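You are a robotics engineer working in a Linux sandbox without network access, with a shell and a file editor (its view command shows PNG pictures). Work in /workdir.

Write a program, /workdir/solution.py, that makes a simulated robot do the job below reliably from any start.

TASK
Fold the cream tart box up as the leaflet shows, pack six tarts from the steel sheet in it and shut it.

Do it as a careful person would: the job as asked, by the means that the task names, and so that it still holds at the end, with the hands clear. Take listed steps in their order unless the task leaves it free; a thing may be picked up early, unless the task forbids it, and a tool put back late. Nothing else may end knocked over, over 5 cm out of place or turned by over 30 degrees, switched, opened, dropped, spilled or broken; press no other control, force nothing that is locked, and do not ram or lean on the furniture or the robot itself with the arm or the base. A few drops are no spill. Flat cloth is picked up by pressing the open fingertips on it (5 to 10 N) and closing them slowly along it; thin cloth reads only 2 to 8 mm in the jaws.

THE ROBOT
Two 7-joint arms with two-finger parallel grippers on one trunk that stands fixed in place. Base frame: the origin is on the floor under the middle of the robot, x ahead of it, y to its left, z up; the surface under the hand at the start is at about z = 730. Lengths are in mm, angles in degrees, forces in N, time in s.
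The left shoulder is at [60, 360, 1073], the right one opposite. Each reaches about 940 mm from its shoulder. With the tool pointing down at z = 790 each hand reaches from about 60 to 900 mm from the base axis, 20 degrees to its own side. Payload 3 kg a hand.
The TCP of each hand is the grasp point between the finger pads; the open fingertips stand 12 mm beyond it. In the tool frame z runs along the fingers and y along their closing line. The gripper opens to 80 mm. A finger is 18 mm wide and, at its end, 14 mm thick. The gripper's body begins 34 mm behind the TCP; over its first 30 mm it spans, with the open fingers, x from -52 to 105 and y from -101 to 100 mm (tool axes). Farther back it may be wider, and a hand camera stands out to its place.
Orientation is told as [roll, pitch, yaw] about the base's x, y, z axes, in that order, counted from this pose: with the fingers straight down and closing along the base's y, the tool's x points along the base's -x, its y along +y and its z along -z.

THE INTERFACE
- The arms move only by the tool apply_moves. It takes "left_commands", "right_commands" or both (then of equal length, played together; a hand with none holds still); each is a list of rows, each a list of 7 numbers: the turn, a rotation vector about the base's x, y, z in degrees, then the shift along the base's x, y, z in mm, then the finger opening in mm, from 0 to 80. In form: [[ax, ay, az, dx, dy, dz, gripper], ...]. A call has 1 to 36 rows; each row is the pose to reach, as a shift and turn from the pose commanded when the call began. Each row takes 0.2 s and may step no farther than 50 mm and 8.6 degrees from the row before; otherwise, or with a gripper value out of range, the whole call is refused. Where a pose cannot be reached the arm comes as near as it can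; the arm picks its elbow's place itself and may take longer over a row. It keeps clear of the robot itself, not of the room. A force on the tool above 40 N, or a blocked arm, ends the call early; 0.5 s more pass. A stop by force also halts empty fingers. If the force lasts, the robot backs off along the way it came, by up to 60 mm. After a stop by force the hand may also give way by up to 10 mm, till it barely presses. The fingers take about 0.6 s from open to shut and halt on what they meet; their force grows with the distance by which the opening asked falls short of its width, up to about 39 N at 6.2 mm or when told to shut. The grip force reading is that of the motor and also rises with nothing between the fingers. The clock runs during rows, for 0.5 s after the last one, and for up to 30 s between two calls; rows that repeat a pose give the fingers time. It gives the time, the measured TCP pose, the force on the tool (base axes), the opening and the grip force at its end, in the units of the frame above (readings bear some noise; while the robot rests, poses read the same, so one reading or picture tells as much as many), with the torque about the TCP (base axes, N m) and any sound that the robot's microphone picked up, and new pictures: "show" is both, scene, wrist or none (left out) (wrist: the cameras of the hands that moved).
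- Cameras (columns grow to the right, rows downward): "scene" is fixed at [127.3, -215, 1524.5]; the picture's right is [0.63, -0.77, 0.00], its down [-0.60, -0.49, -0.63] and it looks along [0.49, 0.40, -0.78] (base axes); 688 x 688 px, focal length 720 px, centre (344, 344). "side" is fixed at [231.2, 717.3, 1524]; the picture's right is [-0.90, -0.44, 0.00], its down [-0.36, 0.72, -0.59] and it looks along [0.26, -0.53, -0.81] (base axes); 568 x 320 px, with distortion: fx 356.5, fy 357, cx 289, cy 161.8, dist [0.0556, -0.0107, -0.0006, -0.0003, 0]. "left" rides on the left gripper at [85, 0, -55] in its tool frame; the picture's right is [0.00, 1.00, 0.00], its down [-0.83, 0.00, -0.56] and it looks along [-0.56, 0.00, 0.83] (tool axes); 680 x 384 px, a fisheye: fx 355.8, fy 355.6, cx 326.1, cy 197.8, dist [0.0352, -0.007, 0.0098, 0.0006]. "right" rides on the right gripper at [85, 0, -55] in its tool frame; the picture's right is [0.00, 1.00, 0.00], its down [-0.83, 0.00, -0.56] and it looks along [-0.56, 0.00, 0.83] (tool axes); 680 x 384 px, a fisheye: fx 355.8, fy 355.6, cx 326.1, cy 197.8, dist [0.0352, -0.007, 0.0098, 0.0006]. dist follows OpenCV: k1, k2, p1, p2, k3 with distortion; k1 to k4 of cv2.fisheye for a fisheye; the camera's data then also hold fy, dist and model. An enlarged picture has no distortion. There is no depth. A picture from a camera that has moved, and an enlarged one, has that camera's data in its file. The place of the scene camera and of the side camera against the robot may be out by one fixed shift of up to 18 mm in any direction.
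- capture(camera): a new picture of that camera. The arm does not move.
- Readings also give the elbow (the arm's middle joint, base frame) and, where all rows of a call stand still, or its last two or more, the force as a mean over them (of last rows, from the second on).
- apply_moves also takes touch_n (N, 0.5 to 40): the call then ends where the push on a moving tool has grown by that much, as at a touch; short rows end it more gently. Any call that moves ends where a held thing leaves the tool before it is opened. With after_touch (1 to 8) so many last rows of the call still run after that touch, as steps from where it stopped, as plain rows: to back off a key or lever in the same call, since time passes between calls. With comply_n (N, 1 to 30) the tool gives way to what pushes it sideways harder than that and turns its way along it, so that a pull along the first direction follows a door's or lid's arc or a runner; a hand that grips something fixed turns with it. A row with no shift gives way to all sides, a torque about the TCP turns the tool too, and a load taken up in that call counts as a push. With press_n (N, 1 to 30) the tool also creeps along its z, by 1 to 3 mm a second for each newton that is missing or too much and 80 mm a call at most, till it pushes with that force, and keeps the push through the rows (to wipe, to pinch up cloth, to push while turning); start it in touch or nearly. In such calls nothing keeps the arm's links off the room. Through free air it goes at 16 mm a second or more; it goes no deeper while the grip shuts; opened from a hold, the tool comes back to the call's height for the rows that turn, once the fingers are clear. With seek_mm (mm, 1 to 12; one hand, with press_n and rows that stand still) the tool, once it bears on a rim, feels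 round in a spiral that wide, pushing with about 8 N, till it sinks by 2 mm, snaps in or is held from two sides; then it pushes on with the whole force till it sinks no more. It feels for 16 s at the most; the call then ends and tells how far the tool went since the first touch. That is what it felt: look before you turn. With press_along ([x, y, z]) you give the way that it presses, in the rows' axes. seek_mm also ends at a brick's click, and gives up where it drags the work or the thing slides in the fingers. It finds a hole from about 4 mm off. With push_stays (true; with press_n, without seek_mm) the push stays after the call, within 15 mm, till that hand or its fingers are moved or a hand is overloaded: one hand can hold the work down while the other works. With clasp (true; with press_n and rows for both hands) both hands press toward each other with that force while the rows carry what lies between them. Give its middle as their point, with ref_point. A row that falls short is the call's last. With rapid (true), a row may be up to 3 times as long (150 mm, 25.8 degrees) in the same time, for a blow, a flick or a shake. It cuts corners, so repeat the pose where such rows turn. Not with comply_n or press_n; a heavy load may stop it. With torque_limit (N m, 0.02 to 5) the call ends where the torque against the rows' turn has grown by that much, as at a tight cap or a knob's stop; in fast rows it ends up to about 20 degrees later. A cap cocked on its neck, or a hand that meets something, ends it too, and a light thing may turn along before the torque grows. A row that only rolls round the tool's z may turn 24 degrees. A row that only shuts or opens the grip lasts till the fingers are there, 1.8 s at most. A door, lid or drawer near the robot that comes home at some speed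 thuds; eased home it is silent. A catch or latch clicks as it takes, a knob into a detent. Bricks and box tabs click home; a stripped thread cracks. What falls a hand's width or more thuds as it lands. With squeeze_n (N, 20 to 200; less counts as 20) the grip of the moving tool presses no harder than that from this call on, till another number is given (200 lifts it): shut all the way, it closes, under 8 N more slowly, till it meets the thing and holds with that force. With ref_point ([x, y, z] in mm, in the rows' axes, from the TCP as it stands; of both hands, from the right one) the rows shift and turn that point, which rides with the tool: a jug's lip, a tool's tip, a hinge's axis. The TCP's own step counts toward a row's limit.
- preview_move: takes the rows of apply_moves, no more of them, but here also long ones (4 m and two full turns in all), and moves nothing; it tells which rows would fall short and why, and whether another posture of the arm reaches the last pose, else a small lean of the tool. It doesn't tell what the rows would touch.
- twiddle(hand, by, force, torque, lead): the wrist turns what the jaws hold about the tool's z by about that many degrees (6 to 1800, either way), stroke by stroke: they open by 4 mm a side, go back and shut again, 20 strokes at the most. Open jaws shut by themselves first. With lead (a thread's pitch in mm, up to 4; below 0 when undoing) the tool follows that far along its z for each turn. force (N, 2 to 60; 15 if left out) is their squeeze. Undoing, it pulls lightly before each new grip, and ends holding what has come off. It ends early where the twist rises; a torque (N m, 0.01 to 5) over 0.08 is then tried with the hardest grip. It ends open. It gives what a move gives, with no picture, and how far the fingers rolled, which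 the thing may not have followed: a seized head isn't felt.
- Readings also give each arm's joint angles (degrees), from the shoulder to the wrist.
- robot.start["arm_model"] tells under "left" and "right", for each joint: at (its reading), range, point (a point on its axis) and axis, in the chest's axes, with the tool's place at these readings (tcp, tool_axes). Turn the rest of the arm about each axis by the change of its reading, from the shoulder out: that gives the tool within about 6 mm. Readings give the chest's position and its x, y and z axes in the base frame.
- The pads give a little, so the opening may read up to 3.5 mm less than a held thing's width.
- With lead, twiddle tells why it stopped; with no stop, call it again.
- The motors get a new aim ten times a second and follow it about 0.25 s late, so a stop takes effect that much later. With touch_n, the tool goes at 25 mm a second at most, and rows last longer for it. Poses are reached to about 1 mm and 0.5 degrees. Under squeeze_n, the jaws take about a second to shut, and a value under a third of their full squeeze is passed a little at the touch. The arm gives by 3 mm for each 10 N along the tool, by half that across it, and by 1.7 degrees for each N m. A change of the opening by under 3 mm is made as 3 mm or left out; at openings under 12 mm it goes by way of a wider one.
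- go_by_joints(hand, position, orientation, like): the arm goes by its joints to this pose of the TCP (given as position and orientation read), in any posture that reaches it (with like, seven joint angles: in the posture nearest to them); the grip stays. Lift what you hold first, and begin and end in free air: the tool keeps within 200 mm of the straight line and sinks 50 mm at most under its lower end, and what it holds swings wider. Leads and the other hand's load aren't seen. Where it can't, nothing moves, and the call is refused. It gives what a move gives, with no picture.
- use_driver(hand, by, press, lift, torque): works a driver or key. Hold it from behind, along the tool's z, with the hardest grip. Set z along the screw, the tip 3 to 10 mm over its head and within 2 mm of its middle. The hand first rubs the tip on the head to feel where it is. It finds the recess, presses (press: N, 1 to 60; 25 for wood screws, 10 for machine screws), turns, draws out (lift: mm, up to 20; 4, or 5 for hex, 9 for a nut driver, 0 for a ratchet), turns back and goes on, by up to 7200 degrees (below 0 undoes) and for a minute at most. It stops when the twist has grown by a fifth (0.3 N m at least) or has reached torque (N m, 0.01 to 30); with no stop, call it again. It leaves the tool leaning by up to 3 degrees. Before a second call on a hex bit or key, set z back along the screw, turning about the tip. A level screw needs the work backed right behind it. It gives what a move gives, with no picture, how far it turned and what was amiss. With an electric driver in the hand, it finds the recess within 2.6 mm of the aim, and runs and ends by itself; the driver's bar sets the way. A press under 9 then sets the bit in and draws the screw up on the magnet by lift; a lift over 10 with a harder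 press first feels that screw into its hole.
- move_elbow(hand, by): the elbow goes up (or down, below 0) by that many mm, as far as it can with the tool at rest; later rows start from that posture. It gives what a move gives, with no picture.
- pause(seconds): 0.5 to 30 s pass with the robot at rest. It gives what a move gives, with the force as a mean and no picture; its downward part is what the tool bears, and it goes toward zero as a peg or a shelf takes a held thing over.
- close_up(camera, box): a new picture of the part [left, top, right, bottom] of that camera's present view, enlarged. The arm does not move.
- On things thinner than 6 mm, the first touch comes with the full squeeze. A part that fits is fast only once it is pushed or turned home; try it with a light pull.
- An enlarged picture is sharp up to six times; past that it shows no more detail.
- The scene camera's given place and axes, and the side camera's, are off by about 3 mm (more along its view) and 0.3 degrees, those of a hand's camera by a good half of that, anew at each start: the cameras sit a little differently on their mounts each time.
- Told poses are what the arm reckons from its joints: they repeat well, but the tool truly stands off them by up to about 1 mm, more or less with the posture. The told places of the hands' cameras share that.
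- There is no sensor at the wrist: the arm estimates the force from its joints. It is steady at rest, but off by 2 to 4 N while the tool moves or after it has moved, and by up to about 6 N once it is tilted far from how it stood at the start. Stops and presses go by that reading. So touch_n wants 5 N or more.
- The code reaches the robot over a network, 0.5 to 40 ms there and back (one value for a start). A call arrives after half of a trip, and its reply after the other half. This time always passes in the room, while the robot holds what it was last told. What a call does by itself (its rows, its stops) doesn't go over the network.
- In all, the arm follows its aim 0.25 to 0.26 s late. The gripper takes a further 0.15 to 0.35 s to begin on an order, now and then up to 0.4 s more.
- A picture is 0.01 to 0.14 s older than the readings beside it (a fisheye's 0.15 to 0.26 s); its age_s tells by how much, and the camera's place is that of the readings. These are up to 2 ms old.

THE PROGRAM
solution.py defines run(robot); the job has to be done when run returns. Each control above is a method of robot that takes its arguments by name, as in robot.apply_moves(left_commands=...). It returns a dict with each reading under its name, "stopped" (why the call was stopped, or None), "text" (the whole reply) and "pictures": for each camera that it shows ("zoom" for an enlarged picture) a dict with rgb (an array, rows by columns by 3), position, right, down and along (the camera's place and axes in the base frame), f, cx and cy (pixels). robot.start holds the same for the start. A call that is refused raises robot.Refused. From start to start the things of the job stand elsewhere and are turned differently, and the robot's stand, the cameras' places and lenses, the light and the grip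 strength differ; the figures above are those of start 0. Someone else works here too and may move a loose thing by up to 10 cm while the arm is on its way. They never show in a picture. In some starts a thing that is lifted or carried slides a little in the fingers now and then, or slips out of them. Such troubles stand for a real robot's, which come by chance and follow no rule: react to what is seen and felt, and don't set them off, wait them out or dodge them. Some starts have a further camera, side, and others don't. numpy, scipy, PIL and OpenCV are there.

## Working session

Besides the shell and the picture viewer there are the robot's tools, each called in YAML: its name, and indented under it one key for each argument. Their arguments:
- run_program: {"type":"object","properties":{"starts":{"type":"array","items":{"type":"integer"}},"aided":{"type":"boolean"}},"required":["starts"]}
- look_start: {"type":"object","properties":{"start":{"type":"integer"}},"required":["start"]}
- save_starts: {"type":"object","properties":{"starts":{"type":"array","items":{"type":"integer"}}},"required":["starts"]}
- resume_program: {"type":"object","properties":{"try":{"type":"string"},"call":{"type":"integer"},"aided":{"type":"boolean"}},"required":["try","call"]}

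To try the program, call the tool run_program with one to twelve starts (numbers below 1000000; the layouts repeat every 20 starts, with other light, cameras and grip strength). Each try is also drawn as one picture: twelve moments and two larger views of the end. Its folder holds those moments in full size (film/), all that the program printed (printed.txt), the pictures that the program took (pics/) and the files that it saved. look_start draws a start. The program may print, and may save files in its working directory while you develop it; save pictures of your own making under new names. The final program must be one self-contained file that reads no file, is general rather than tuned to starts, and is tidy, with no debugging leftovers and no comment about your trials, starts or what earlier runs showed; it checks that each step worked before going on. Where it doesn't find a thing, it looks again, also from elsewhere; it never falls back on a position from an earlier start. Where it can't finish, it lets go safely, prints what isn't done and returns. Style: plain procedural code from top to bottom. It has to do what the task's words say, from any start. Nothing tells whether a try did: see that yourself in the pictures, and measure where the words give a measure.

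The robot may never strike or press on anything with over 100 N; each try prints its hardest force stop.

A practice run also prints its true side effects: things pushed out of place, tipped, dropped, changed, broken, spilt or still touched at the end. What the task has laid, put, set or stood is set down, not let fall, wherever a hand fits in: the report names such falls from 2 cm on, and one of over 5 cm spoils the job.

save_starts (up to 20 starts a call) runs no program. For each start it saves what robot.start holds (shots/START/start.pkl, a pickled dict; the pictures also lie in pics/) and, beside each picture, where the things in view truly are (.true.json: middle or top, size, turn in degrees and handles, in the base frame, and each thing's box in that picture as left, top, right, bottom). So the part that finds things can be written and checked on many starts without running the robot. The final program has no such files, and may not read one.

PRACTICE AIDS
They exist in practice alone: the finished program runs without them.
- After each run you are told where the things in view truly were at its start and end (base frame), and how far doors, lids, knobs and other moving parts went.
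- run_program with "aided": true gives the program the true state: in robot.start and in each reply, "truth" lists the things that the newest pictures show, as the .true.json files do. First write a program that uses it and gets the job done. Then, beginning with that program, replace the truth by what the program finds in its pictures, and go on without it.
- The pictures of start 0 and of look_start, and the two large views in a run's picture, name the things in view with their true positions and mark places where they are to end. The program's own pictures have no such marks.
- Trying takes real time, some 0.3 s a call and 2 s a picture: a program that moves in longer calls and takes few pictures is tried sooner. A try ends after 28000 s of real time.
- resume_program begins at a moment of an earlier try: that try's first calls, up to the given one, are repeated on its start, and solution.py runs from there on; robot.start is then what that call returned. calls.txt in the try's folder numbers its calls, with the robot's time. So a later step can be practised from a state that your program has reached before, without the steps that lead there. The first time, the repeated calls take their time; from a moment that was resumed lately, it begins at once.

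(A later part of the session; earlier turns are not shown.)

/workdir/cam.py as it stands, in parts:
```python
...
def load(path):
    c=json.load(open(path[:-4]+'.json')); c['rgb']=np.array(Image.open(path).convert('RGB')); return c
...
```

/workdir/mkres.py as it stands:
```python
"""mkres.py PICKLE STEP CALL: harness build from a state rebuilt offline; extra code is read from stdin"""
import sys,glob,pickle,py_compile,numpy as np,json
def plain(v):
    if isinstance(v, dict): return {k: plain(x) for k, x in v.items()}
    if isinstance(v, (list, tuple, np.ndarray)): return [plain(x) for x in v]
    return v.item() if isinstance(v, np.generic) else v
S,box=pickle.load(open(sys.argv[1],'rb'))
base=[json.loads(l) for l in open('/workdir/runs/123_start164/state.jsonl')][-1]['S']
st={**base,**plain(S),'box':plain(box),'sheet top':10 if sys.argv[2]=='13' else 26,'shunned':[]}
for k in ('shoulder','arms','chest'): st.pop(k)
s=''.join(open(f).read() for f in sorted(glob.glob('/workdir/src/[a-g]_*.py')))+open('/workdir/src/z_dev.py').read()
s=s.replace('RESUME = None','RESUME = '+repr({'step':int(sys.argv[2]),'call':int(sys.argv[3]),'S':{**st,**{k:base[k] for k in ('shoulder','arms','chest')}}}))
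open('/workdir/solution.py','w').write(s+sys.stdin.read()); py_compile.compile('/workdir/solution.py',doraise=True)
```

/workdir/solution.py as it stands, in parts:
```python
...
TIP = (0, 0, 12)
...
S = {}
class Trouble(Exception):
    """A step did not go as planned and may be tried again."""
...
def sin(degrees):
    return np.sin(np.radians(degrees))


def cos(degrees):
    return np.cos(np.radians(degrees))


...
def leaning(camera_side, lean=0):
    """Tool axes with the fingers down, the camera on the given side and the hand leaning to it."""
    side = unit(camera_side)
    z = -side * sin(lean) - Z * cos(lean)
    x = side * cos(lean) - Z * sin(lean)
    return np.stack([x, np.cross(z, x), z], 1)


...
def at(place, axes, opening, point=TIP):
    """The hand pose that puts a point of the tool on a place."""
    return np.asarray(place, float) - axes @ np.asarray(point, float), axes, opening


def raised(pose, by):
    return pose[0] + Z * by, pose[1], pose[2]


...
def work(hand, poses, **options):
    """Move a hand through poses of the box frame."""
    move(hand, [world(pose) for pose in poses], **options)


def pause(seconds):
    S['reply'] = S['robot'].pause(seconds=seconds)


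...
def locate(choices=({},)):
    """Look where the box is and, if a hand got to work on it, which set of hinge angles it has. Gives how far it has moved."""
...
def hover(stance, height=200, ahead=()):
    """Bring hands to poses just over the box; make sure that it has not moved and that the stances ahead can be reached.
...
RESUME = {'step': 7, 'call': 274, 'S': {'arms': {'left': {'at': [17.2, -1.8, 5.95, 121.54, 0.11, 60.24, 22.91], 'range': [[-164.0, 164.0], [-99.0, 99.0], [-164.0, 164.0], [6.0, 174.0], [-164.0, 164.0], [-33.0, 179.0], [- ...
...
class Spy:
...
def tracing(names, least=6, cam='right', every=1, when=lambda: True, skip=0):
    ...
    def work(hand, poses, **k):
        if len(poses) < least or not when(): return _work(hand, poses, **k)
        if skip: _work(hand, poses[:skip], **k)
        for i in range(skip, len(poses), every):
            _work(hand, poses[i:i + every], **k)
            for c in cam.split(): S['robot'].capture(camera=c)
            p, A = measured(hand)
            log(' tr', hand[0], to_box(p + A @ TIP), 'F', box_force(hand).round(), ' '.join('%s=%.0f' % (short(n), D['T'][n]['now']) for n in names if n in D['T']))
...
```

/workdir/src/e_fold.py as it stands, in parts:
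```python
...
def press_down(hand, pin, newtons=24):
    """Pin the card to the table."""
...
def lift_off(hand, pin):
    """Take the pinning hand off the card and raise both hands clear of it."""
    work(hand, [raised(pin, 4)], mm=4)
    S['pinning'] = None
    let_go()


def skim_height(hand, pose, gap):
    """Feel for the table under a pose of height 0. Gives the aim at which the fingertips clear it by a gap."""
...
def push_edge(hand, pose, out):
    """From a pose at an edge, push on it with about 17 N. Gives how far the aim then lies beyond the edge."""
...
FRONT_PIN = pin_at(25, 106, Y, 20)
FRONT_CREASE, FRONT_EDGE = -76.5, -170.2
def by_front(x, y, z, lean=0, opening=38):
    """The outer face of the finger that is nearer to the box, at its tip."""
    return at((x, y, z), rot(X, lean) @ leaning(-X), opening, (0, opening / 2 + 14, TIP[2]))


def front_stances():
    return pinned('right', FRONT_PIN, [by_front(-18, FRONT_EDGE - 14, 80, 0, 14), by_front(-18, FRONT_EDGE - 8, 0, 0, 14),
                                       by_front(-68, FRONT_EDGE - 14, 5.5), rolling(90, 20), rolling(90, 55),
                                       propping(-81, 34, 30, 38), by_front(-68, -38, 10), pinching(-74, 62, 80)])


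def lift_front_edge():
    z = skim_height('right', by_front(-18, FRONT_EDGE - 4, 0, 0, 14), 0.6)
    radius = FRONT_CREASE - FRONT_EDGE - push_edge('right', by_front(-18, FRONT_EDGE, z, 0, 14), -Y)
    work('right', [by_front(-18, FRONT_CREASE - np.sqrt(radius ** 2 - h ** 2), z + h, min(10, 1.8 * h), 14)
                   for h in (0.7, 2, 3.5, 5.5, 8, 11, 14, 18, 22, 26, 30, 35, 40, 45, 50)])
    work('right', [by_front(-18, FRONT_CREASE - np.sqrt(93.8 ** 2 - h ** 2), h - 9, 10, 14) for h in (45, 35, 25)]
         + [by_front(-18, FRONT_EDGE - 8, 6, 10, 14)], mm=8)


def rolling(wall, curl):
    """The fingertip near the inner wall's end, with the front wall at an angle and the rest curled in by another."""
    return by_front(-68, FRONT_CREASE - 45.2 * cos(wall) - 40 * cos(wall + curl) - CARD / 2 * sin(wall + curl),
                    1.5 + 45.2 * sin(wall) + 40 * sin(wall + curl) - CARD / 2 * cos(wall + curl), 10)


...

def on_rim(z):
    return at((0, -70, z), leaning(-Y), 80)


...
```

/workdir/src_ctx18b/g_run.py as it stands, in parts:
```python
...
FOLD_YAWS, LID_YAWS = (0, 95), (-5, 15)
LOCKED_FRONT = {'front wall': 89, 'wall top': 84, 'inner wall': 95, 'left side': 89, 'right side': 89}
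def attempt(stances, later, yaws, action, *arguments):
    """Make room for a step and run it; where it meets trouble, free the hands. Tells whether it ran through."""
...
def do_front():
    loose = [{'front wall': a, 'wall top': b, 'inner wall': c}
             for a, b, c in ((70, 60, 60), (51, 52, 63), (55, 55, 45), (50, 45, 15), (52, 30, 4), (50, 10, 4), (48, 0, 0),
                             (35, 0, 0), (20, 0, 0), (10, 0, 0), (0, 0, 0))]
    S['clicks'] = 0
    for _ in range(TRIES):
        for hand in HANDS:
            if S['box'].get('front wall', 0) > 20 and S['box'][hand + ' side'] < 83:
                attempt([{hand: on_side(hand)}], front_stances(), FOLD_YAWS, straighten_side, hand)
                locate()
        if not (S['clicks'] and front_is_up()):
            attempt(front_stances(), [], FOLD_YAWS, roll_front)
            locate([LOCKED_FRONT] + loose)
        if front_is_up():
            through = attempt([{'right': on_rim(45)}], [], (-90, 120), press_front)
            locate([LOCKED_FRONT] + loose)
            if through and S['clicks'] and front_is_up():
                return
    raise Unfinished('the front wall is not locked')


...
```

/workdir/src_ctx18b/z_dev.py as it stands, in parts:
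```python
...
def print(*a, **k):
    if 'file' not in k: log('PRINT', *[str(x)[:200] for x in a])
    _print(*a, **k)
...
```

```bash
cd /workdir && python3 - <<'E'
p='src/e_fold.py'; s=open(p).read()
old=s[s.index("def lift_front_edge():"):s.index("def rolling(wall, curl):")]
new='''def lift_front_edge():
    """Lift the inner wall's edge by friction. The push eases as it rises, or the wall top would buckle."""
    z = skim_height('right', by_front(-18, FRONT_EDGE - 4, 0, 0, 14), 0.6)
    depth = push_edge('right', by_front(-18, FRONT_EDGE, z, 0, 14), -Y)
    heights = np.array([0.7, 2, 3.5, 5.5, 8, 11, 14, 18, 22, 26, 30, 35, 40, 45, 50])
    radii = FRONT_CREASE - FRONT_EDGE - np.interp(heights, [8, 35], [depth, min(depth, 10)])
    work('right', [by_front(-18, FRONT_CREASE - np.sqrt(radius ** 2 - h ** 2), z + h, min(10, 1.8 * h), 14)
                   for h, radius in zip(heights, radii)])
    work('right', [by_front(-18, FRONT_CREASE - np.sqrt(93.8 ** 2 - h ** 2), h - 9, 10, 14) for h in (45, 35, 25)]
         + [by_front(-18, FRONT_EDGE - 8, 6, 10, 14)], mm=8)


'''
s=s.replace(old,new)
old="def on_rim(z):"
new='''def astride(y, z, opening):
    """The inner edge of the rear fingertip, with the other finger beyond the inner wall."""
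    return at((-12, y, z), leaning(-X), opening, (0, -opening / 2, TIP[2]))


def hoisting(wall, opening=0):
    """The fingers on either side of the upright inner wall, with the front wall at an angle."""
    return at((-12, FRONT_CREASE - 47.5 * cos(wall), 26 + 45 * sin(wall)), leaning(-X), opening)


def hoist_front():
    """Where the wall top has bent and the front wall has not, stand the inner wall up, pinch it and draw the front wall up by it."""
    hover({'right': astride(-180, 80, 70), 'left': raised(FRONT_PIN, 75)}, ahead=front_stances())
    press_down('left', FRONT_PIN, 16)
    work('right', [astride(-180, 8, 70)] + [astride(-123.2 - 48.5 * cos(a), max(8, min(48.5 * sin(a) - 10, 26)), 80 - 0.65 * a)
                                            for a in range(20, 91, 5)], mm=15)
    work('right', [hoisting(0, 8)] * 2 + [hoisting(0)] * 5, soft=2, squeeze_n=25)
    if S['reply']['right_finger_gap'] < 0.8:
        raise Trouble('the inner wall is not between the fingers')
    work('right', [hoisting(wall) for wall in range(4, 89, 4)])
    pause(6)
    work('right', [hoisting(wall) for wall in range(80, 49, -6)])
    lift_off('left', FRONT_PIN)


def on_rim(z):'''
s=s.replace(old,new); open(p,'w').write(s)
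p='src/g_run.py'; s=open(p).read()
s=s.replace("(35, 0, 0), (20, 0, 0), (10, 0, 0), (0, 0, 0))]","(35, 0, 0), (0, 45, 0), (0, 28, 0), (0, 0, 0))]")
s=s.replace("""            attempt(front_stances(), [], FOLD_YAWS, roll_front)
""","""            buckled = S['box'].get('front wall', 0) < 20 < S['box'].get('wall top', 0)
            attempt(front_stances(), [], FOLD_YAWS, hoist_front if buckled else roll_front)
""")
open(p,'w').write(s)
E
cat > /tmp/x3.txt <<'E'
RESUME['call'] = 310
RESUME['S']['box'].update(x=485.2, y=214.8, yaw=2.6)
RESUME['S']['at work'] = True
_df = do_front
def do_front():
    locate([LOCKED_FRONT] + [{'front wall': a, 'wall top': b, 'inner wall': c} for a, b, c in ((70, 60, 60), (51, 52, 63), (55, 55, 45), (50, 45, 15), (52, 30, 4), (50, 10, 4), (48, 0, 0), (35, 0, 0), (0, 45, 0), (0, 28, 0), (0, 0, 0))])
    _df()
_hf = hoist_front
def hoist_front():
    global work
    tracing(['front wall', 'wall top', 'inner wall'], least=5, cam='right', every=3)
    try: _hf()
    finally: work = _work
E
./dev.py 143_start193 7 7 && cat /tmp/x3.txt >> solution.py
```

```text
143_start193 call 274
```

resume_program:
  try: "143_start193"
  call: 310
  aided: true

```text
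start 193: the program ran to its end; ended at 717 s after 111 calls; force stops 0; side effects: none; picture: runs/146_start193/film.png
truly, at the start (base frame, mm): cream tart box middle [538.0, 154.0, 731.0], turned 34.0 degrees; tart middle [364.0, -165.0, 744.0], turned 94.0 degrees; cream tart box inside top [537.0, 155.0, 733.0], turned 34.0 degrees; tart middle [432.0, -192.0, 744.0], turned 144.0 degrees; tart middle [391.0, -96.0, 744.0], turned 69.0 degrees; tart middle [500.0, -218.0, 744.0], turned -166.0 degrees; tart middle [527.0, -149.0, 744.0], turned 169.0 degrees; tart middle [459.0, -123.0, 744.0], turned 119.0 degrees; steel sheet middle [446.0, -157.0, 734.0], turned -111.0 degrees; cream tart box front wall middle [594.0, 72.0, 731.0], turned to -0.0 degrees (shut 90.0, open 0.0); basket middle [455.0, -425.0, 748.0], turned -90.0 degrees; cream tart box right side middle [632.0, 218.0, 731.0], turned to 0.0 degrees (shut 90.0, open 0.0); cream tart box back wall middle [482.0, 236.0, 731.0], turned to -0.0 degrees (shut 90.0, open 0.0); cream tart box wall top middle [609.0, 50.0, 731.0], turned to -0.0 degrees (shut 90.0, open 0.0); cream tart box left side middle [444.0, 89.0, 731.0], turned to 0.0 degrees (shut 90.0, open 0.0); cream tart box right front ear middle [690.0, 134.0, 731.0], turned to -0.0 degrees (shut 90.0, open 0.0)
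truly, at the end (base frame, mm): cream tart box middle [487.0, 215.0, 731.0], turned 3.0 degrees; tart middle [364.0, -165.0, 744.0], turned 94.0 degrees; cream tart box inside top [486.0, 217.0, 733.0], turned 3.0 degrees; tart middle [432.0, -192.0, 744.0], turned 144.0 degrees; tart middle [391.0, -96.0, 744.0], turned 69.0 degrees; tart middle [500.0, -218.0, 744.0], turned -166.0 degrees; tart middle [527.0, -149.0, 744.0], turned 169.0 degrees; tart middle [459.0, -123.0, 744.0], turned 119.0 degrees; cream tart box wall top middle [490.0, 142.0, 777.0], turned to 87.5 degrees (shut 90.0, open 0.0); cream tart box inner wall middle [490.0, 146.0, 755.0], turned to 91.6 degrees (shut 90.0, open 0.0); cream tart box front wall middle [490.0, 139.0, 754.0], turned to 89.3 degrees (shut 90.0, open 0.0); cream tart box left front ear middle [427.0, 139.0, 754.0], turned to 89.6 degrees (shut 90.0, open 0.0); cream tart box left side middle [395.0, 211.0, 754.0], turned to 90.0 degrees (shut 90.0, open 0.0); cream tart box right front ear middle [553.0, 145.0, 754.0], turned to 89.6 degrees (shut 90.0, open 0.0); cream tart box right side middle [578.0, 220.0, 754.0], turned to 89.1 degrees (shut 90.0, open 0.0); cream tart box left back ear middle [417.0, 286.0, 754.0], turned to 89.0 degrees (shut 90.0, open 0.0)
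truly, parts that move: cream tart box front wall turns from 90 (shut) to 0 (open) degrees: -0 at the start, -0.1 to 90.6 on the way, 89.3 at the end; cream tart box right side turns from 90 (shut) to 0 (open) degrees: 0 at the start, 0 to 89.5 on the way, 89.1 at the end; cream tart box back wall turns from 90 (shut) to 0 (open) degrees: -0 at the start, -0.1 to 7.9 on the way, -0 at the end; cream tart box wall top turns from 90 (shut) to 0 (open) degrees: -0 at the start, -0 to 97.7 on the way, 87.5 at the end; cream tart box left side turns from 90 (shut) to 0 (open) degrees: 0 at the start, 0 to 90.2 on the way, 90 at the end; cream tart box right front ear turns from 90 (shut) to 0 (open) degrees: -0 at the start, -0 to 90.1 on the way, 89.6 at the end; cream tart box left front ear turns from 90 (shut) to 0 (open) degrees: 84.3 at the start, 84.2 to 90.1 on the way, 89.6 at the end; cream tart box lid turns from 90 (shut) to 0 (open) degrees: 0.1 at the start, 0 to 0.2 on the way, 0 at the end
The box is folded, packed and shut.
```

```bash
cd /workdir && grep -v "fit " runs/146_start193/log.txt | cut -c1-220
```

```text
 310   580 STEP 7 front wall
 313   582   located moved 1.0 (484.6 214.8 2.4) ls=82 lbe=86 lfe=86 rs=88 rbe=86 rfe=86 wt=43 | TRUE (484 215 2 t0) rfe=84 lfe=84 rs=88 fw=1 wt=38 ls=82
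 313   582   room [20. 11.] 20
 323   595  tr r [ -12.4 -136.    10.7] F [-0.  0. -0.] fw=1 wt=38 iw=-0
 325   596  tr r [ -12.  -133.9   21.6] F [ 0. -1. -1.] fw=1 wt=39 iw=-0
 327   598  tr r [ -12.3 -129.2   26.1] F [ 2. -2.  0.] fw=0 wt=53 iw=1
 329   599  tr r [ -12.6 -123.4   26.4] F [ 1. -1.  0.] fw=3 wt=61 iw=2
 331   600  tr r [ -11.7 -115.4   26.7] F [ 1. -3. -0.] fw=4 wt=75 iw=3
 333   601  tr r [ -11.7 -113.1   26.6] F [ 0. -3.  0.] fw=5 wt=79 iw=5
 335   602  tr r [ -12.3 -122.6   26.7] F [ 1.  2. -1.] fw=6 wt=75 iw=8
 337   604  tr r [ -12.3 -122.6   26.7] F [ 1.  2. -1.] fw=6 wt=76 iw=7
 339   604  tr r [ -12.3 -122.6   26.7] F [ 1.  2. -1.] fw=6 wt=76 iw=7
 341   605  tr r [ -12.2 -122.3   35.9] F [ 1.  3. -1.] fw=6 wt=74 iw=7
 343   607  tr r [ -12.1 -120.7   44.7] F [ 2. -2. -1.] fw=6 wt=73 iw=5
 345   608  tr r [ -12.1 -117.4   52.4] F [-1. -8. -0.] fw=10 wt=73 iw=1
 347   609  tr r [ -11.7 -113.1   59.4] F [ -1. -12.   2.] fw=14 wt=72 iw=-2
 349   610  tr r [ -11.3 -103.1   65.9] F [ 1. -7.  1.] fw=41 wt=50 iw=-4
 351   611  tr r [-11.4 -93.4  69.5] F [ 1. -6. -0.] fw=58 wt=35 iw=-5
 353   612  tr r [-11.  -83.4  71.7] F [ 2. -5. -1.] fw=73 wt=22 iw=-6
 355   613  tr r [-11.1 -80.3  71.5] F [ 2. -5.  0.] fw=77 wt=19 iw=-7
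 358   621  tr r [-11.6 -94.5  68.2] F [ 1. -2.  0.] fw=58 wt=32 iw=-2
 360   622  tr r [ -12.2 -106.9   60.5] F [ 1.  1. -1.] fw=41 wt=45 iw=1
 366   632   located moved 1.7 (485.6 216.0 2.5) ls=82 lbe=86 lfe=86 rs=87 rbe=86 rfe=86 fw=43 wt=41 iw=4 | TRUE (485 216 2 t0) rfe=84 lfe=84 iw=1 rs=87 fw=42 wt=45 ls=82 lbe=83 rbe=89
 366   632   room [20. 11.] 20
 379   651   located moved 2.8 (487.4 214.9 2.9) ls=87 lbe=86 lfe=86 rs=87 rbe=86 rfe=86 fw=43 wt=36 iw=10 | TRUE (486 215 3 t0) rfe=84 lfe=84 iw=1 rs=87 fw=41 wt=45 ls=87 lbe=83 rbe=89
 379   651   room [20. 11.] 20
 400   685    !!  ['heard: click, click']
 410   703   located moved 1.0 (487.6 215.8 3.0) ls=89 lbe=86 lfe=86 rs=89 rbe=86 rfe=86 fw=89 wt=84 iw=95 | TRUE (486 215 3 t0) rfe=90 lfe=90 iw=97 rs=90 fw=89 wt=82 ls=89 lbe=83 rbe=89
 410   703   room [20. 11.] 20
 421   717   located moved 0.2 (487.5 215.9 3.0) ls=89 lbe=86 lfe=86 rs=89 rbe=86 rfe=86 fw=89 wt=84 iw=95 | TRUE (487 215 3 t0) rfe=90 lfe=90 iw=92 rs=90 fw=89 wt=88 ls=89 lbe=83 rbe=89
 421   717 STEP 8 left wing
 421   717 PRINT The box is folded, packed and shut.
```

```bash
cd /workdir && sed -n 1,32p runs/146_start193/moves.txt | cut -c1-200
```

```text
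311 582.4 go L* [  0.2 199.2 280. ] F [-2.4  0.6 -2.8] g79.9/0.1 tl 1 ey 363 | R* [-12.5 -70.1 280.9] F [ 1.  -0.4 -0.1] g79.9/0.2 tl -4 ey -203 | 
314 587.1 go L* [24.4 97.7 80.7] F [-1.1  0.1 -1.5] g79.9/0.1 tl -0 ey 349 | R* [-115.2 -248.8   80. ] F [ 0.7 -0.8 -1. ] g69.6/0.0 tl -4 ey -231 | 
315 588.8 go L* [25.3 97.8 81. ] F [-1.8  0.3 -1.5] g79.9/0.1 tl -0 ey 349 | R* [ -12.2 -144.5   79.6] F [-0.5 -0.4 -0.4] g69.6/0.0 tl -7 ey -168 | 
319 590.7 press_down L* [24.4 97.7  9.1] F [-0.9  1.8 -0.3] g79.9/0.2 tl 2 ey 350 | R [ -12.2 -144.7   79.7] F [-0.8 -0.3 -0.5] g69.6/0.1 tl -7 ey -168 | 
320 592.0 press_down L* [24.7 97.5  5.8] F [-3.7  1.5 12.4] g79.9/0.0 tl 2 ey 351 | R [ -12.4 -144.7   79.8] F [-0.8 -0.3 -0.5] g69.6/0.0 tl -7 ey -168 | 
321 592.8 press_down L* [24.7 97.5  5.8] F [-4.6  1.4 15.7] g79.9/0.1 tl 2 ey 351 | R [ -12.5 -144.7   79.8] F [-0.8 -0.2 -0.5] g69.6/0.1 tl -7 ey -168 | 
322 595.2 hoist_front L [24.8 97.5  5.8] F [-4.3  1.3 15.6] g79.9/0.1 tl 2 ey 351 | R* [ -12.4 -136.    10.7] F [-0.1  0.1 -0.4] g64.0/0.0 tl -7 ey -140 | 
324 596.3 hoist_front L [24.8 97.5  5.8] F [-4.2  1.3 15.2] g79.9/0.0 tl 2 ey 351 | R* [ -12.  -133.9   21.6] F [ 0.3 -0.6 -0.6] g54.1/0.0 tl -8 ey -141 | 
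326 597.5 hoist_front L [24.8 97.6  5.8] F [-4.4  1.2 15.8] g79.9/0.0 tl 2 ey 351 | R* [ -12.3 -129.2   26.1] F [ 1.7 -1.7  0.3] g44.6/0.8 tl -8 ey -141 | 
328 598.6 hoist_front L [24.8 97.6  5.8] F [-4.3  1.6 15.3] g79.9/0.1 tl 2 ey 351 | R* [ -12.6 -123.4   26.4] F [ 1.5 -1.2  0.4] g35.0/0.4 tl -8 ey -138 | 
330 599.8 hoist_front L [24.8 97.6  5.8] F [-4.1  1.6 15.3] g79.9/0.0 tl 2 ey 351 | R* [ -11.7 -115.4   26.7] F [ 1.3 -2.6 -0.3] g25.7/0.7 tl -8 ey -136 | 
332 601.0 hoist_front L [24.8 97.6  5.8] F [-4.1  1.5 15.4] g79.9/0.0 tl 2 ey 351 | R* [ -11.7 -113.1   26.6] F [ 0.4 -2.9  0.5] g22.1/0.3 tl -8 ey -135 | 
334 602.4 hoist_front L [25.  97.2  5.8] F [-4.2  1.2 15.2] g79.9/0.1 tl 2 ey 351 | R* [ -12.3 -122.6   26.7] F [ 1.5  2.  -0.9] g2.6/21.7 tl -8 ey -140 | 
336 603.5 hoist_front L [25.  97.2  5.8] F [-3.9  1.2 14.9] g79.9/0.1 tl 2 ey 351 | R* [ -12.3 -122.6   26.7] F [ 1.   1.9 -0.9] g2.6/21.8 tl -8 ey -140 | 
338 604.3 hoist_front L [25.  97.2  5.8] F [-3.8  1.1 14.8] g79.9/0.1 tl 2 ey 351 | R* [ -12.3 -122.6   26.7] F [ 1.2  2.  -1. ] g2.6/22.4 tl -8 ey -140 | 
340 605.4 hoist_front L [25.1 97.1  5.8] F [-4.1  1.  15.2] g79.9/0.2 tl 2 ey 351 | R* [ -12.2 -122.3   35.9] F [ 1.3  2.8 -0.9] g2.6/22.3 tl -8 ey -143 | 
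342 606.7 hoist_front L [25.1 97.1  5.8] F [-3.9  1.  15.1] g79.9/0.1 tl 2 ey 351 | R* [ -12.1 -120.7   44.7] F [ 1.9 -1.6 -0.9] g2.6/21.8 tl -8 ey -144 | 
344 607.9 hoist_front L [25.3 97.6  5.6] F [-2.8  1.5 14.9] g79.9/0.1 tl 2 ey 351 | R* [ -12.1 -117.4   52.4] F [-1.2 -7.9 -0.4] g2.6/21.5 tl -8 ey -145 | 
346 609.0 hoist_front L [26.1 99.3  5.7] F [-1.6  5.2 13.4] g79.9/0.1 tl 2 ey 351 | R* [ -11.7 -113.1   59.4] F [ -0.7 -11.9   1.5] g3.0/22.2 tl -8 ey -145 | 
348 610.2 hoist_front L [26.3 99.9  5.9] F [-1.5  5.7 14.1] g79.9/0.0 tl 2 ey 351 | R* [ -11.3 -103.1   65.9] F [ 1.3 -6.8  1.1] g2.6/22.2 tl -8 ey -144 | 
350 611.3 hoist_front L [26.3 99.8  5.9] F [-1.5  5.7 13.9] g79.9/0.0 tl 2 ey 351 | R* [-11.4 -93.4  69.5] F [ 0.5 -6.3 -0.3] g2.6/21.6 tl -8 ey -142 | 
352 612.5 hoist_front L [26.3 99.8  5.9] F [-1.7  5.8 14.3] g79.9/0.0 tl 2 ey 351 | R* [-11.  -83.4  71.7] F [ 1.7 -5.5 -0.7] g2.6/22.7 tl -8 ey -139 | 
354 613.2 hoist_front L [26.3 99.8  5.9] F [-1.6  5.7 14.1] g79.9/0.0 tl 2 ey 351 | R* [-11.1 -80.3  71.5] F [ 1.9 -5.2  0.5] g2.6/22.3 tl -8 ey -138 | 
357 620.9 hoist_front L [26.3 99.7  5.9] F [-1.9  5.6 14.2] g79.9/0.1 tl 2 ey 351 | R* [-11.6 -94.5  68.2] F [ 1.2 -1.7  0.2] g2.6/21.8 tl -8 ey -143 | 
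359 622.0 hoist_front L [26.2 99.3  5.7] F [-1.4  3.9 13.9] g79.9/0.1 tl 2 ey 351 | R* [ -12.2 -106.9   60.5] F [ 1.1  0.9 -0.7] g2.6/22.1 tl -8 ey -146 | 
361 623.2 lift_off L* [25.  97.3  9.9] F [-1.5  0.7 -2.2] g79.9/0.1 tl 2 ey 351 | R [ -12.  -107.4   60.4] F [ 0.6 -0.2 -0.4] g2.6/22.3 tl -8 ey -146 | 
362 626.1 let_go L* [24.7 97.4 90.1] F [-0.5  2.  -1.9] g79.9/0.0 tl -0 ey 351 | R* [ -11.4 -107.5   90. ] F [-0.1  1.4 -0.5] g26.7/0.0 tl -8 ey -157 | 
363 627.4 lift_to L [24.9 97.4 89.8] F [-0.2  2.9 -0.3] g79.9/0.2 tl -0 ey 351 | R* [-114.  -215.2   89.9] F [-0.4  0.2 -0.3] g26.7/0.1 tl -4 ey -224 | 
364 631.5 go L* [ -0.3 205.7 280.4] F [-1.7 -0.7 -1.2] g79.9/0.1 tl 1 ey 364 | R* [-11.  -63.8 279.7] F [ 1.4 -0.3 -1.3] g79.9/0.0 tl -5 ey -199 | 
367 635.1 go L [ -1.1 204.4 280.4] F [-0.6  0.5 -0.8] g79.9/0.1 tl 1 ey 364 | R* [ -82.6 -383.5  289.7] F [ 0.6 -0.3  0.1] g79.9/0.1 tl 10 ey -423 | 
369 639.6 go L* [92.3 20.3 74.7] F [-0.5  1.9  0.7] g36.0/0.1 tl 2 ey 329 | R [ -82.3 -383.9  289.5] F [ 0.7 -1.1  0.1] g79.9/0.1 tl -0 ey -379 | 
370 640.7 go L* [92.3 20.3 74.9] F [-0.5  1.9  0.7] g36.0/0.0 tl 2 ey 329 | R [ -82.4 -383.9  289.5] F [ 0.7 -1.1  0.1] g79.9/0.0 tl -0 ey -379 | 
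```

```bash
cd /workdir && python3 - <<'E'
p='src/e_fold.py'; s=open(p).read()
s=s.replace("26 + 45 * sin(wall)), leaning(-X), opening)","15 + 45 * sin(wall)), leaning(-X), opening)")
s=s.replace("""    work('right', [hoisting(0, 8)] * 2 + [hoisting(0)] * 5, soft=2, squeeze_n=25)""","""    work('right', [astride(-123.2, 15, 21)] + [hoisting(0, 8)] * 2 + [hoisting(0)] * 5, mm=6, soft=2, squeeze_n=200)""")
s=s.replace("""    work('right', [hoisting(wall) for wall in range(4, 89, 4)])
""","""    work('right', [hoisting(wall) for wall in range(4, 89, 4)], soft=2)
""").replace("""    work('right', [hoisting(wall) for wall in range(80, 49, -6)])
""","""    work('right', [hoisting(wall) for wall in range(80, 49, -6)], soft=2)
""")
open(p,'w').write(s)
E
./dev.py 143_start193 7 7 && cat /tmp/x3.txt >> solution.py
```

```text
143_start193 call 274
```

resume_program:
  try: "143_start193"
  call: 310
  aided: true

```text
start 193: the program ran to its end; ended at 718 s after 111 calls; force stops 0; side effects: none; picture: runs/147_start193/film.png
truly, at the start (base frame, mm): cream tart box middle [538.0, 154.0, 731.0], turned 34.0 degrees; tart middle [364.0, -165.0, 744.0], turned 94.0 degrees; cream tart box inside top [537.0, 155.0, 733.0], turned 34.0 degrees; tart middle [432.0, -192.0, 744.0], turned 144.0 degrees; tart middle [391.0, -96.0, 744.0], turned 69.0 degrees; tart middle [500.0, -218.0, 744.0], turned -166.0 degrees; tart middle [527.0, -149.0, 744.0], turned 169.0 degrees; tart middle [459.0, -123.0, 744.0], turned 119.0 degrees; steel sheet middle [446.0, -157.0, 734.0], turned -111.0 degrees; cream tart box front wall middle [594.0, 72.0, 731.0], turned to -0.0 degrees (shut 90.0, open 0.0); basket middle [455.0, -425.0, 748.0], turned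 -90.0 degrees; cream tart box right side middle [632.0, 218.0, 731.0], turned to 0.0 degrees (shut 90.0, open 0.0); cream tart box back wall middle [482.0, 236.0, 731.0], turned to -0.0 degrees (shut 90.0, open 0.0); cream tart box wall top middle [609.0, 50.0, 731.0], turned to -0.0 degrees (shut 90.0, open 0.0); cream tart box left side middle [444.0, 89.0, 731.0], turned to 0.0 degrees (shut 90.0, open 0.0); cream tart box right front ear middle [690.0, 134.0, 731.0], turned to -0.0 degrees (shut 90.0, open 0.0)
truly, at the end (base frame, mm): cream tart box middle [486.0, 216.0, 732.0], turned 3.0 degrees; tart middle [364.0, -165.0, 744.0], turned 94.0 degrees; cream tart box inside top [486.0, 217.0, 733.0], turned 3.0 degrees; tart middle [432.0, -192.0, 744.0], turned 144.0 degrees; tart middle [391.0, -96.0, 744.0], turned 69.0 degrees; tart middle [500.0, -218.0, 744.0], turned -166.0 degrees; tart middle [527.0, -149.0, 744.0], turned 169.0 degrees; tart middle [459.0, -123.0, 744.0], turned 119.0 degrees; cream tart box wall top middle [490.0, 142.0, 777.0], turned to 87.4 degrees (shut 90.0, open 0.0); cream tart box inner wall middle [490.0, 146.0, 755.0], turned to 91.7 degrees (shut 90.0, open 0.0); cream tart box front wall middle [490.0, 139.0, 754.0], turned to 89.3 degrees (shut 90.0, open 0.0); cream tart box left front ear middle [427.0, 139.0, 754.0], turned to 89.6 degrees (shut 90.0, open 0.0); cream tart box left side middle [395.0, 211.0, 754.0], turned to 90.1 degrees (shut 90.0, open 0.0); cream tart box right front ear middle [553.0, 145.0, 754.0], turned to 89.6 degrees (shut 90.0, open 0.0); cream tart box right side middle [578.0, 220.0, 754.0], turned to 89.6 degrees (shut 90.0, open 0.0); cream tart box left back ear middle [417.0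, 286.0, 754.0], turned to 88.9 degrees (shut 90.0, open 0.0)
truly, parts that move: cream tart box front wall turns from 90 (shut) to 0 (open) degrees: -0 at the start, -0 to 90.6 on the way, 89.3 at the end; cream tart box right side turns from 90 (shut) to 0 (open) degrees: 0 at the start, 0 to 89.7 on the way, 89.6 at the end; cream tart box back wall turns from 90 (shut) to 0 (open) degrees: -0 at the start, -0 to 6.8 on the way, -0 at the end; cream tart box wall top turns from 90 (shut) to 0 (open) degrees: -0 at the start, -0 to 97.7 on the way, 87.4 at the end; cream tart box left side turns from 90 (shut) to 0 (open) degrees: 0 at the start, 0 to 90.3 on the way, 90.1 at the end; cream tart box right front ear turns from 90 (shut) to 0 (open) degrees: -0 at the start, -0 to 90.1 on the way, 89.6 at the end; cream tart box left front ear turns from 90 (shut) to 0 (open) degrees: 84.2 at the start, 84.2 to 90.4 on the way, 89.6 at the end; cream tart box inner wall turns from 90 (shut) to 0 (open) degrees: -0.5 at the start, -7 to 109.1 on the way, 91.7 at the end
The box is folded, packed and shut.
```

```bash
cd /workdir && grep -v "fit " runs/147_start193/log.txt | cut -c1-220; grep hoist runs/147_start193/moves.txt | cut -c 75-200 | tail -14
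```

```text
 310   580 STEP 7 front wall
 313   582   located moved 0.9 (484.5 215.1 2.5) ls=82 lbe=86 lfe=86 rs=88 rbe=86 rfe=86 wt=44 | TRUE (484 215 2 t0) rfe=84 lfe=84 rs=88 fw=1 wt=38 ls=82
 313   582   room [20. 11.] 20
 323   595  tr r [ -12.6 -135.6   11.1] F [ 1.  0. -0.] fw=1 wt=38 iw=-0
 325   596  tr r [ -12.2 -133.5   21.1] F [-0. -1. -1.] fw=1 wt=40 iw=-0
 327   597  tr r [ -12.7 -129.5   26.9] F [ 2. -2.  0.] fw=0 wt=53 iw=2
 329   598  tr r [ -13.1 -122.8   26.6] F [ 1. -1. -0.] fw=4 wt=61 iw=2
 331   600  tr r [ -12.3 -115.3   26.7] F [ 1. -2.  1.] fw=4 wt=76 iw=4
 333   601  tr r [ -12.8 -112.8   27.2] F [-0. -2.  1.] fw=4 wt=80 iw=4
 335   602  tr r [ -12.7 -123.9   15.2] F [ 1. -1.  0.] fw=4 wt=72 iw=4
 337   604  tr r [ -12.6 -122.8   16.2] F [2. 3. 0.] fw=5 wt=77 iw=8
 339   605  tr r [ -12.6 -122.8   16.1] F [2. 3. 0.] fw=5 wt=77 iw=8
 341   606  tr r [ -12.7 -122.2   25.3] F [ 2.  2. -2.] fw=5 wt=74 iw=7
 343   607  tr r [ -12.6 -120.7   33.7] F [ 1. -3. -0.] fw=7 wt=74 iw=4
 345   608  tr r [ -12.6 -118.4   41.6] F [-1. -8.  0.] fw=10 wt=74 iw=0
 347   609  tr r [ -12.  -113.8   47.7] F [ -1. -12.   1.] fw=16 wt=72 iw=-3
 349   610  tr r [ -12.  -103.2   54.4] F [ 0. -7.  2.] fw=44 wt=48 iw=-5
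 351   612  tr r [-12.1 -93.4  58.3] F [-0. -6.  0.] fw=61 wt=33 iw=-5
 353   613  tr r [-12.1 -83.6  59.6] F [ 1. -7.  1.] fw=75 wt=21 iw=-6
 355   614  tr r [-12.  -80.   59.6] F [ 0. -6.  0.] fw=80 wt=17 iw=-7
 358   621  tr r [-12.2 -94.1  57.7] F [ 2. -1.  0.] fw=61 wt=30 iw=-3
 360   622  tr r [ -12.  -106.8   49.3] F [ 1.  1. -1.] fw=42 wt=44 iw=1
 366   632   located moved 0.7 (484.9 215.7 2.5) ls=82 lbe=86 lfe=86 rs=87 rbe=86 rfe=86 fw=45 wt=39 iw=5 | TRUE (484 216 2 t0) rfe=84 lfe=84 iw=1 rs=87 fw=44 wt=44 ls=82 lbe=83 rbe=89
 366   632   room [20. 11.] 20
 379   652   located moved 2.6 (486.6 215.2 3.0) ls=87 lbe=86 lfe=86 rs=87 rbe=86 rfe=86 fw=44 wt=45 iw=-1 | TRUE (486 215 3 t0) rfe=84 lfe=84 iw=1 rs=87 fw=43 wt=44 ls=87 lbe=83 rbe=89
 379   652   room [20. 11.] 20
 400   686    !!  ['heard: click, click']
 410   705   located moved 1.2 (487.2 216.1 3.0) ls=89 lbe=86 lfe=86 rs=89 rbe=86 rfe=86 fw=89 wt=84 iw=95 | TRUE (486 216 3 t0) rfe=90 lfe=90 iw=97 rs=90 fw=89 wt=82 ls=90 lbe=83 rbe=89
 410   705   room [20. 11.] 20
 421   718   located moved 0.4 (487.5 216.0 3.1) ls=89 lbe=86 lfe=86 rs=89 rbe=86 rfe=86 fw=89 wt=84 iw=95 | TRUE (486 216 3 t0) rfe=90 lfe=90 iw=92 rs=90 fw=89 wt=87 ls=90 lbe=83 rbe=89
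 421   718 STEP 8 left wing
 421   718 PRINT The box is folded, packed and shut.
 ey 351 | R* [ -12.8 -112.8   27.2] F [-0.2 -2.3  0.7] g21.4/0.6 tl -8 ey -138 | 
 ey 351 | R* [ -12.7 -123.9   15.2] F [ 0.8 -0.9  0.3] g9.2/0.6 tl -8 ey -136 | 
 ey 351 | R* [ -12.6 -122.8   16.2] F [2.1 3.  0.3] g2.6/22.3 tl -8 ey -136 | 
 ey 351 | R* [ -12.6 -122.8   16.1] F [2.2 3.2 0.4] g2.6/22.0 tl -8 ey -136 | 
 ey 351 | R* [ -12.7 -122.2   25.3] F [ 2.3  2.3 -1.9] g2.6/21.6 tl -8 ey -139 | 
 ey 351 | R* [ -12.6 -120.7   33.7] F [ 1.3 -2.7 -0.2] g2.6/21.9 tl -8 ey -141 | 
 ey 351 | R* [ -12.6 -118.4   41.6] F [-1.4 -8.3  0. ] g2.6/21.9 tl -8 ey -142 | 
 ey 351 | R* [ -12.  -113.8   47.7] F [ -1.3 -12.    1. ] g2.6/21.9 tl -8 ey -142 | 
 ey 351 | R* [ -12.  -103.2   54.4] F [ 0.1 -6.7  1.8] g2.6/21.9 tl -8 ey -141 | 
 ey 351 | R* [-12.1 -93.4  58.3] F [-0.3 -5.8  0. ] g2.6/21.8 tl -8 ey -138 | 
 ey 351 | R* [-12.1 -83.6  59.6] F [ 0.8 -6.6  1.3] g2.6/22.8 tl -9 ey -135 | 
 ey 351 | R* [-12.  -80.   59.6] F [ 0.3 -5.9  0.4] g2.6/22.3 tl -9 ey -134 | 
 ey 351 | R* [-12.2 -94.1  57.7] F [ 1.7 -1.1  0.1] g2.6/21.8 tl -8 ey -139 | 
 ey 351 | R* [ -12.  -106.8   49.3] F [ 0.9  1.1 -0.8] g2.6/22.2 tl -8 ey -142 | 
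```

```bash
cd /workdir && sed -n 195,275p runs/134_start1039/calls.txt | cut -c1-90 | awk '{printf "%s | ", $0} NR%2==0{print ""}'; cat runs/134_start1039/printed.txt; python3 -c "
import pickle;S,b=pickle.load(open('/tmp/s1039.pkl','rb'));print(b)"
```

```text
195 417.5 s capture | 196 417.5 s capture | 
197 422.4 s apply_moves | 198 424.1 s apply_moves | 
199 424.2 s capture | 200 424.2 s capture | 
201 424.4 s preview_move | 202 425.9 s apply_moves | 
203 427.3 s apply_moves | 204 428.0 s apply_moves | 
205 429.6 s apply_moves | 206 433.5 s apply_moves | 
207 442.1 s pause | 208 444.4 s apply_moves | 
209 445.5 s apply_moves | 210 448.3 s apply_moves | 
211 449.6 s apply_moves | 212 453.8 s apply_moves | 
213 453.8 s capture | 214 453.8 s capture | 
215 458.3 s apply_moves | 216 459.9 s apply_moves | 
217 459.9 s capture | 218 459.9 s capture | 
219 460.1 s preview_move | 220 461.6 s apply_moves | 
221 463.2 s apply_moves | 222 464.1 s apply_moves | 
223 465.9 s apply_moves | 224 467.8 s apply_moves | 
225 469.0 s apply_moves | 226 470.7 s apply_moves | 
227 471.5 s apply_moves | 228 472.2 s apply_moves | 
229 475.8 s apply_moves | 230 478.1 s apply_moves | 
231 479.1 s apply_moves | 232 487.2 s apply_moves | 
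233 490.0 s apply_moves | 234 491.3 s apply_moves | 
235 492.6 s apply_moves | 236 494.0 s apply_moves | 
237 495.3 s apply_moves | 238 496.5 s apply_moves | 
239 498.6 s apply_moves | 240 499.8 s apply_moves | 
241 500.7 s apply_moves | 242 502.2 s apply_moves | 
243 504.3 s apply_moves | 244 506.5 s apply_moves | 
245 507.4 s apply_moves | 246 510.2 s apply_moves | 
247 511.3 s apply_moves | 248 515.5 s apply_moves | 
249 515.5 s capture | 250 515.5 s capture | 
251 520.1 s apply_moves | 252 521.6 s apply_moves | 
253 521.7 s capture | 254 521.7 s capture | 
255 523.6 s apply_moves | 256 524.9 s apply_moves | 
257 529.0 s apply_moves | 258 529.1 s capture | 
259 529.1 s capture | 260 533.6 s apply_moves | 
261 535.2 s apply_moves | 262 535.2 s capture | 
263 535.3 s capture | 264 535.5 s preview_move | 
265 537.0 s apply_moves | 266 538.5 s apply_moves | 
267 539.3 s apply_moves | 268 541.0 s apply_moves | 
269 543.0 s apply_moves | 270 544.1 s apply_moves | 
271 545.9 s apply_moves | 272 546.6 s apply_moves | 
273 547.4 s apply_moves | 274 548.1 s apply_moves | 
275 551.7 s apply_moves | Trouble: the box seems to have moved
Trouble: the box seems to have moved
Trouble: the box seems to have moved
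Trouble: the box seems to have moved
Stopped: the front wall is not locked
Not done: front wall, left wing, right wing, tuck, back wall, packing the tarts, shutting the lid, setting the box back from the table's edge
{'x': 463.5406991263073, 'y': 197.37432355898932, 'yaw': 9.191668870129329, 'left side': 85.40293701716249, 'right side': 79.73790484623244, 'left back ear': 86, 'right back ear': 86, 'left front ear': -8.237468523632156, 'right front ear': 86}
```

```bash
cd /workdir && cat > /tmp/x4.txt <<'E'
RESUME['S']['box']['left front ear'] = 86
RESUME['S']['at work'] = True
LAST = 7
_df = do_front
def do_front():
    locate([LOCKED_FRONT] + [{'front wall': a, 'wall top': b, 'inner wall': c} for a, b, c in ((70, 60, 60), (51, 52, 63), (55, 55, 45), (50, 45, 15), (52, 30, 4), (50, 10, 4), (48, 0, 0), (35, 0, 0), (0, 45, 0), (0, 28, 0), (0, 0, 0))])
    _df()
E
python3 mkres.py /tmp/s1039.pkl 7 250 < /tmp/x4.txt
```

```text
(no output)
```

resume_program:
  try: "134_start1039"
  call: 250
  aided: true

```text
start 1039: the program ran to its end; ended at 662 s after 87 calls; force stops 1, the hardest at 40 N; side effects: none; picture: runs/148_start1039/film.png
truly, at the start (base frame, mm): cream tart box middle [542.0, 249.0, 731.0], turned 26.0 degrees; tart middle [640.0, -107.0, 744.0], turned 172.0 degrees; cream tart box inside top [542.0, 251.0, 733.0], turned 26.0 degrees; tart middle [559.0, -43.0, 744.0], turned 97.0 degrees; tart middle [713.0, -98.0, 744.0], turned -138.0 degrees; tart middle [631.0, -34.0, 744.0], turned 147.0 degrees; tart middle [703.0, -25.0, 744.0], turned -163.0 degrees; tart middle [568.0, -117.0, 744.0], turned 122.0 degrees; cream tart box right side middle [645.0, 299.0, 731.0], turned to 0.0 degrees (shut 90.0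, open 0.0); cream tart box right back ear middle [602.0, 388.0, 731.0], turned to 0.0 degrees (shut 90.0, open 0.0); cream tart box back wall middle [499.0, 338.0, 731.0], turned to -0.0 degrees (shut 90.0, open 0.0); cream tart box right front ear middle [689.0, 208.0, 731.0], turned to -0.0 degrees (shut 90.0, open 0.0); cream tart box front wall middle [586.0, 160.0, 731.0], turned to -0.0 degrees (shut 90.0, open 0.0); cream tart box right lid wing middle [550.0, 471.0, 731.0], turned to 0.0 degrees (shut 90.0, open 0.0); cream tart box wall top middle [597.0, 137.0, 731.0], turned to -0.0 degrees (shut 90.0, open 0.0); cream tart box lid middle [458.0, 423.0, 731.0], turned to -0.0 degrees (shut 90.0, open 0.0)
truly, at the end (base frame, mm): cream tart box middle [468.0, 200.0, 732.0], turned 11.0 degrees; tart middle [640.0, -107.0, 744.0], turned 172.0 degrees; cream tart box inside top [468.0, 202.0, 733.0], turned 11.0 degrees; tart middle [559.0, -43.0, 744.0], turned 97.0 degrees; tart middle [713.0, -98.0, 744.0], turned -138.0 degrees; tart middle [631.0, -34.0, 744.0], turned 147.0 degrees; tart middle [703.0, -25.0, 744.0], turned -163.0 degrees; tart middle [568.0, -117.0, 744.0], turned 122.0 degrees; cream tart box wall top middle [482.0, 128.0, 777.0], turned to 87.3 degrees (shut 90.0, open 0.0); cream tart box inner wall middle [481.0, 132.0, 755.0], turned to 91.7 degrees (shut 90.0, open 0.0); cream tart box left side middle [378.0, 183.0, 754.0], turned to 89.7 degrees (shut 90.0, open 0.0); cream tart box front wall middle [483.0, 125.0, 754.0], turned to 89.3 degrees (shut 90.0, open 0.0); cream tart box left back ear middle [389.0, 261.0, 754.0], turned to 87.3 degrees (shut 90.0, open 0.0); cream tart box right front ear middle [544.0, 140.0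, 754.0], turned to 89.6 degrees (shut 90.0, open 0.0); cream tart box lid flap middle [415.0, 478.0, 732.0], turned to 0.2 degrees (shut 90.0, open 0.0); cream tart box lid middle [432.0, 390.0, 732.0], turned to -0.0 degrees (shut 90.0, open 0.0)
truly, parts that move: cream tart box right side turns from 90 (shut) to 0 (open) degrees: 0 at the start, 0 to 89.8 on the way, 89.8 at the end; cream tart box right back ear turns from 90 (shut) to 0 (open) degrees: 0 at the start, 0 to 89.3 on the way, 89 at the end; cream tart box back wall turns from 90 (shut) to 0 (open) degrees: -0 at the start, -0.1 to 3 on the way, -0 at the end; cream tart box right front ear turns from 90 (shut) to 0 (open) degrees: -0 at the start, -8.5 to 94.1 on the way, 89.6 at the end; cream tart box front wall turns from 90 (shut) to 0 (open) degrees: -0 at the start, -0 to 90.6 on the way, 89.3 at the end; cream tart box right lid wing turns from 90 (shut) to 0 (open) degrees: 0 at the start, 0 to 0.3 on the way, 0.3 at the end; cream tart box wall top turns from 90 (shut) to 0 (open) degrees: -0 at the start, -0 to 97.5 on the way, 87.3 at the end; cream tart box lid turns from 90 (shut) to 0 (open) degrees: -0 at the start, -0 to 0.2 on the way, -0 at the end
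The box is folded, packed and shut.
```

```bash
cd /workdir && grep -v "fit " runs/148_start1039/log.txt | cut -c1-220; grep hoist runs/148_start1039/moves.txt | cut -c 1-200 | tail -14
```

```text
 250   516 STEP 7 front wall
 253   518   located moved 8.6 (467.9 200.1 11.3) ls=83 rs=81 lbe=86 rbe=86 lfe=86 rfe=86 wt=44 | TRUE (467 200 11 t0) rfe=84 rs=80 lfe=54 fw=4 wt=41 lbe=89
 253   518   room [16.  7.] 16
 272   558   located moved 0.6 (467.9 200.6 11.2) ls=69 rs=81 lbe=86 rbe=86 lfe=86 rfe=86 fw=45 wt=41 iw=2 | TRUE (468 201 11 t0) rfe=84 rs=80 iw=1 lfe=66 fw=43 wt=42 lbe=89 rbe=87 ls=69
 272   558   room [20. 11.] 20
 283   577   located moved 1.5 (468.1 201.2 10.9) ls=82 rs=81 lbe=86 rbe=86 lfe=86 rfe=86 fw=38 wt=39 iw=2 | TRUE (468 201 11 t0) rfe=84 rs=80 iw=1 lfe=76 fw=36 wt=42 lbe=89 rbe=87 ls=82
 283   577   room [20. 11.] 20
 296   597   located moved 0.7 (467.7 200.8 10.8) ls=82 rs=81 lbe=86 rbe=86 lfe=86 rfe=86 fw=37 wt=39 iw=2 | TRUE (468 200 11 t0) rfe=84 rs=88 iw=1 lfe=75 fw=36 wt=42 lbe=89 rbe=87 ls=82
 296   597   room [18.  9.] 18
 316   630    !!  ['heard: click, click']
 326   648   located moved 0.5 (467.3 200.7 10.7) ls=89 rs=89 lbe=86 rbe=86 lfe=86 rfe=86 fw=89 wt=84 iw=95 | TRUE (468 200 11 t0) rfe=90 rs=90 iw=97 lfe=90 fw=89 wt=82 lbe=89 rbe=87 ls=90
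 326   648   room [20. 11.] 20
 337   662   located moved 0.4 (467.7 200.8 10.7) ls=89 rs=89 lbe=86 rbe=86 lfe=86 rfe=86 fw=89 wt=84 iw=95 | TRUE (468 200 11 t0) rfe=90 rs=90 iw=92 lfe=90 fw=89 wt=87 lbe=89 rbe=87 ls=90
 337   662 STEP 8 left wing
 337   662 PRINT The box is folded, packed and shut.
262 532.6 hoist_front L [24.6 98.3  6.1] F [-2.1 -2.1 13.8] g80.1/0.0 tl 1 ey 331 | R* [ -12.2 -113.    26.5] F [ 0.4 -3.1  1.5] g22.0/1.1 tl 2 ey -174 | 
263 535.5 hoist_front L [24.7 97.9  6.1] F [-2.4 -2.  14.4] g80.1/0.0 tl 1 ey 331 | R* [ -12.1 -122.2   15.5] F [0.5 2.7 0.4] g2.6/21.0 tl 2 ey -175 | 
264 540.4 hoist_front L [25.  99.1  5.9] F [-1.5  0.8 13.4] g80.1/0.1 tl 1 ey 331 | R* [-11.5 -80.1  60.9] F [ 0.3 -5.4  0.8] g2.9/20.9 tl 2 ey -171 | 
266 548.7 hoist_front L [25.  98.9  5.9] F [-1.7  0.2 14. ] g80.1/0.0 tl 1 ey 331 | R* [ -12.3 -106.1   49.6] F [0.8 2.5 0.4] g2.6/21.4 tl 2 ey -179 | 
```

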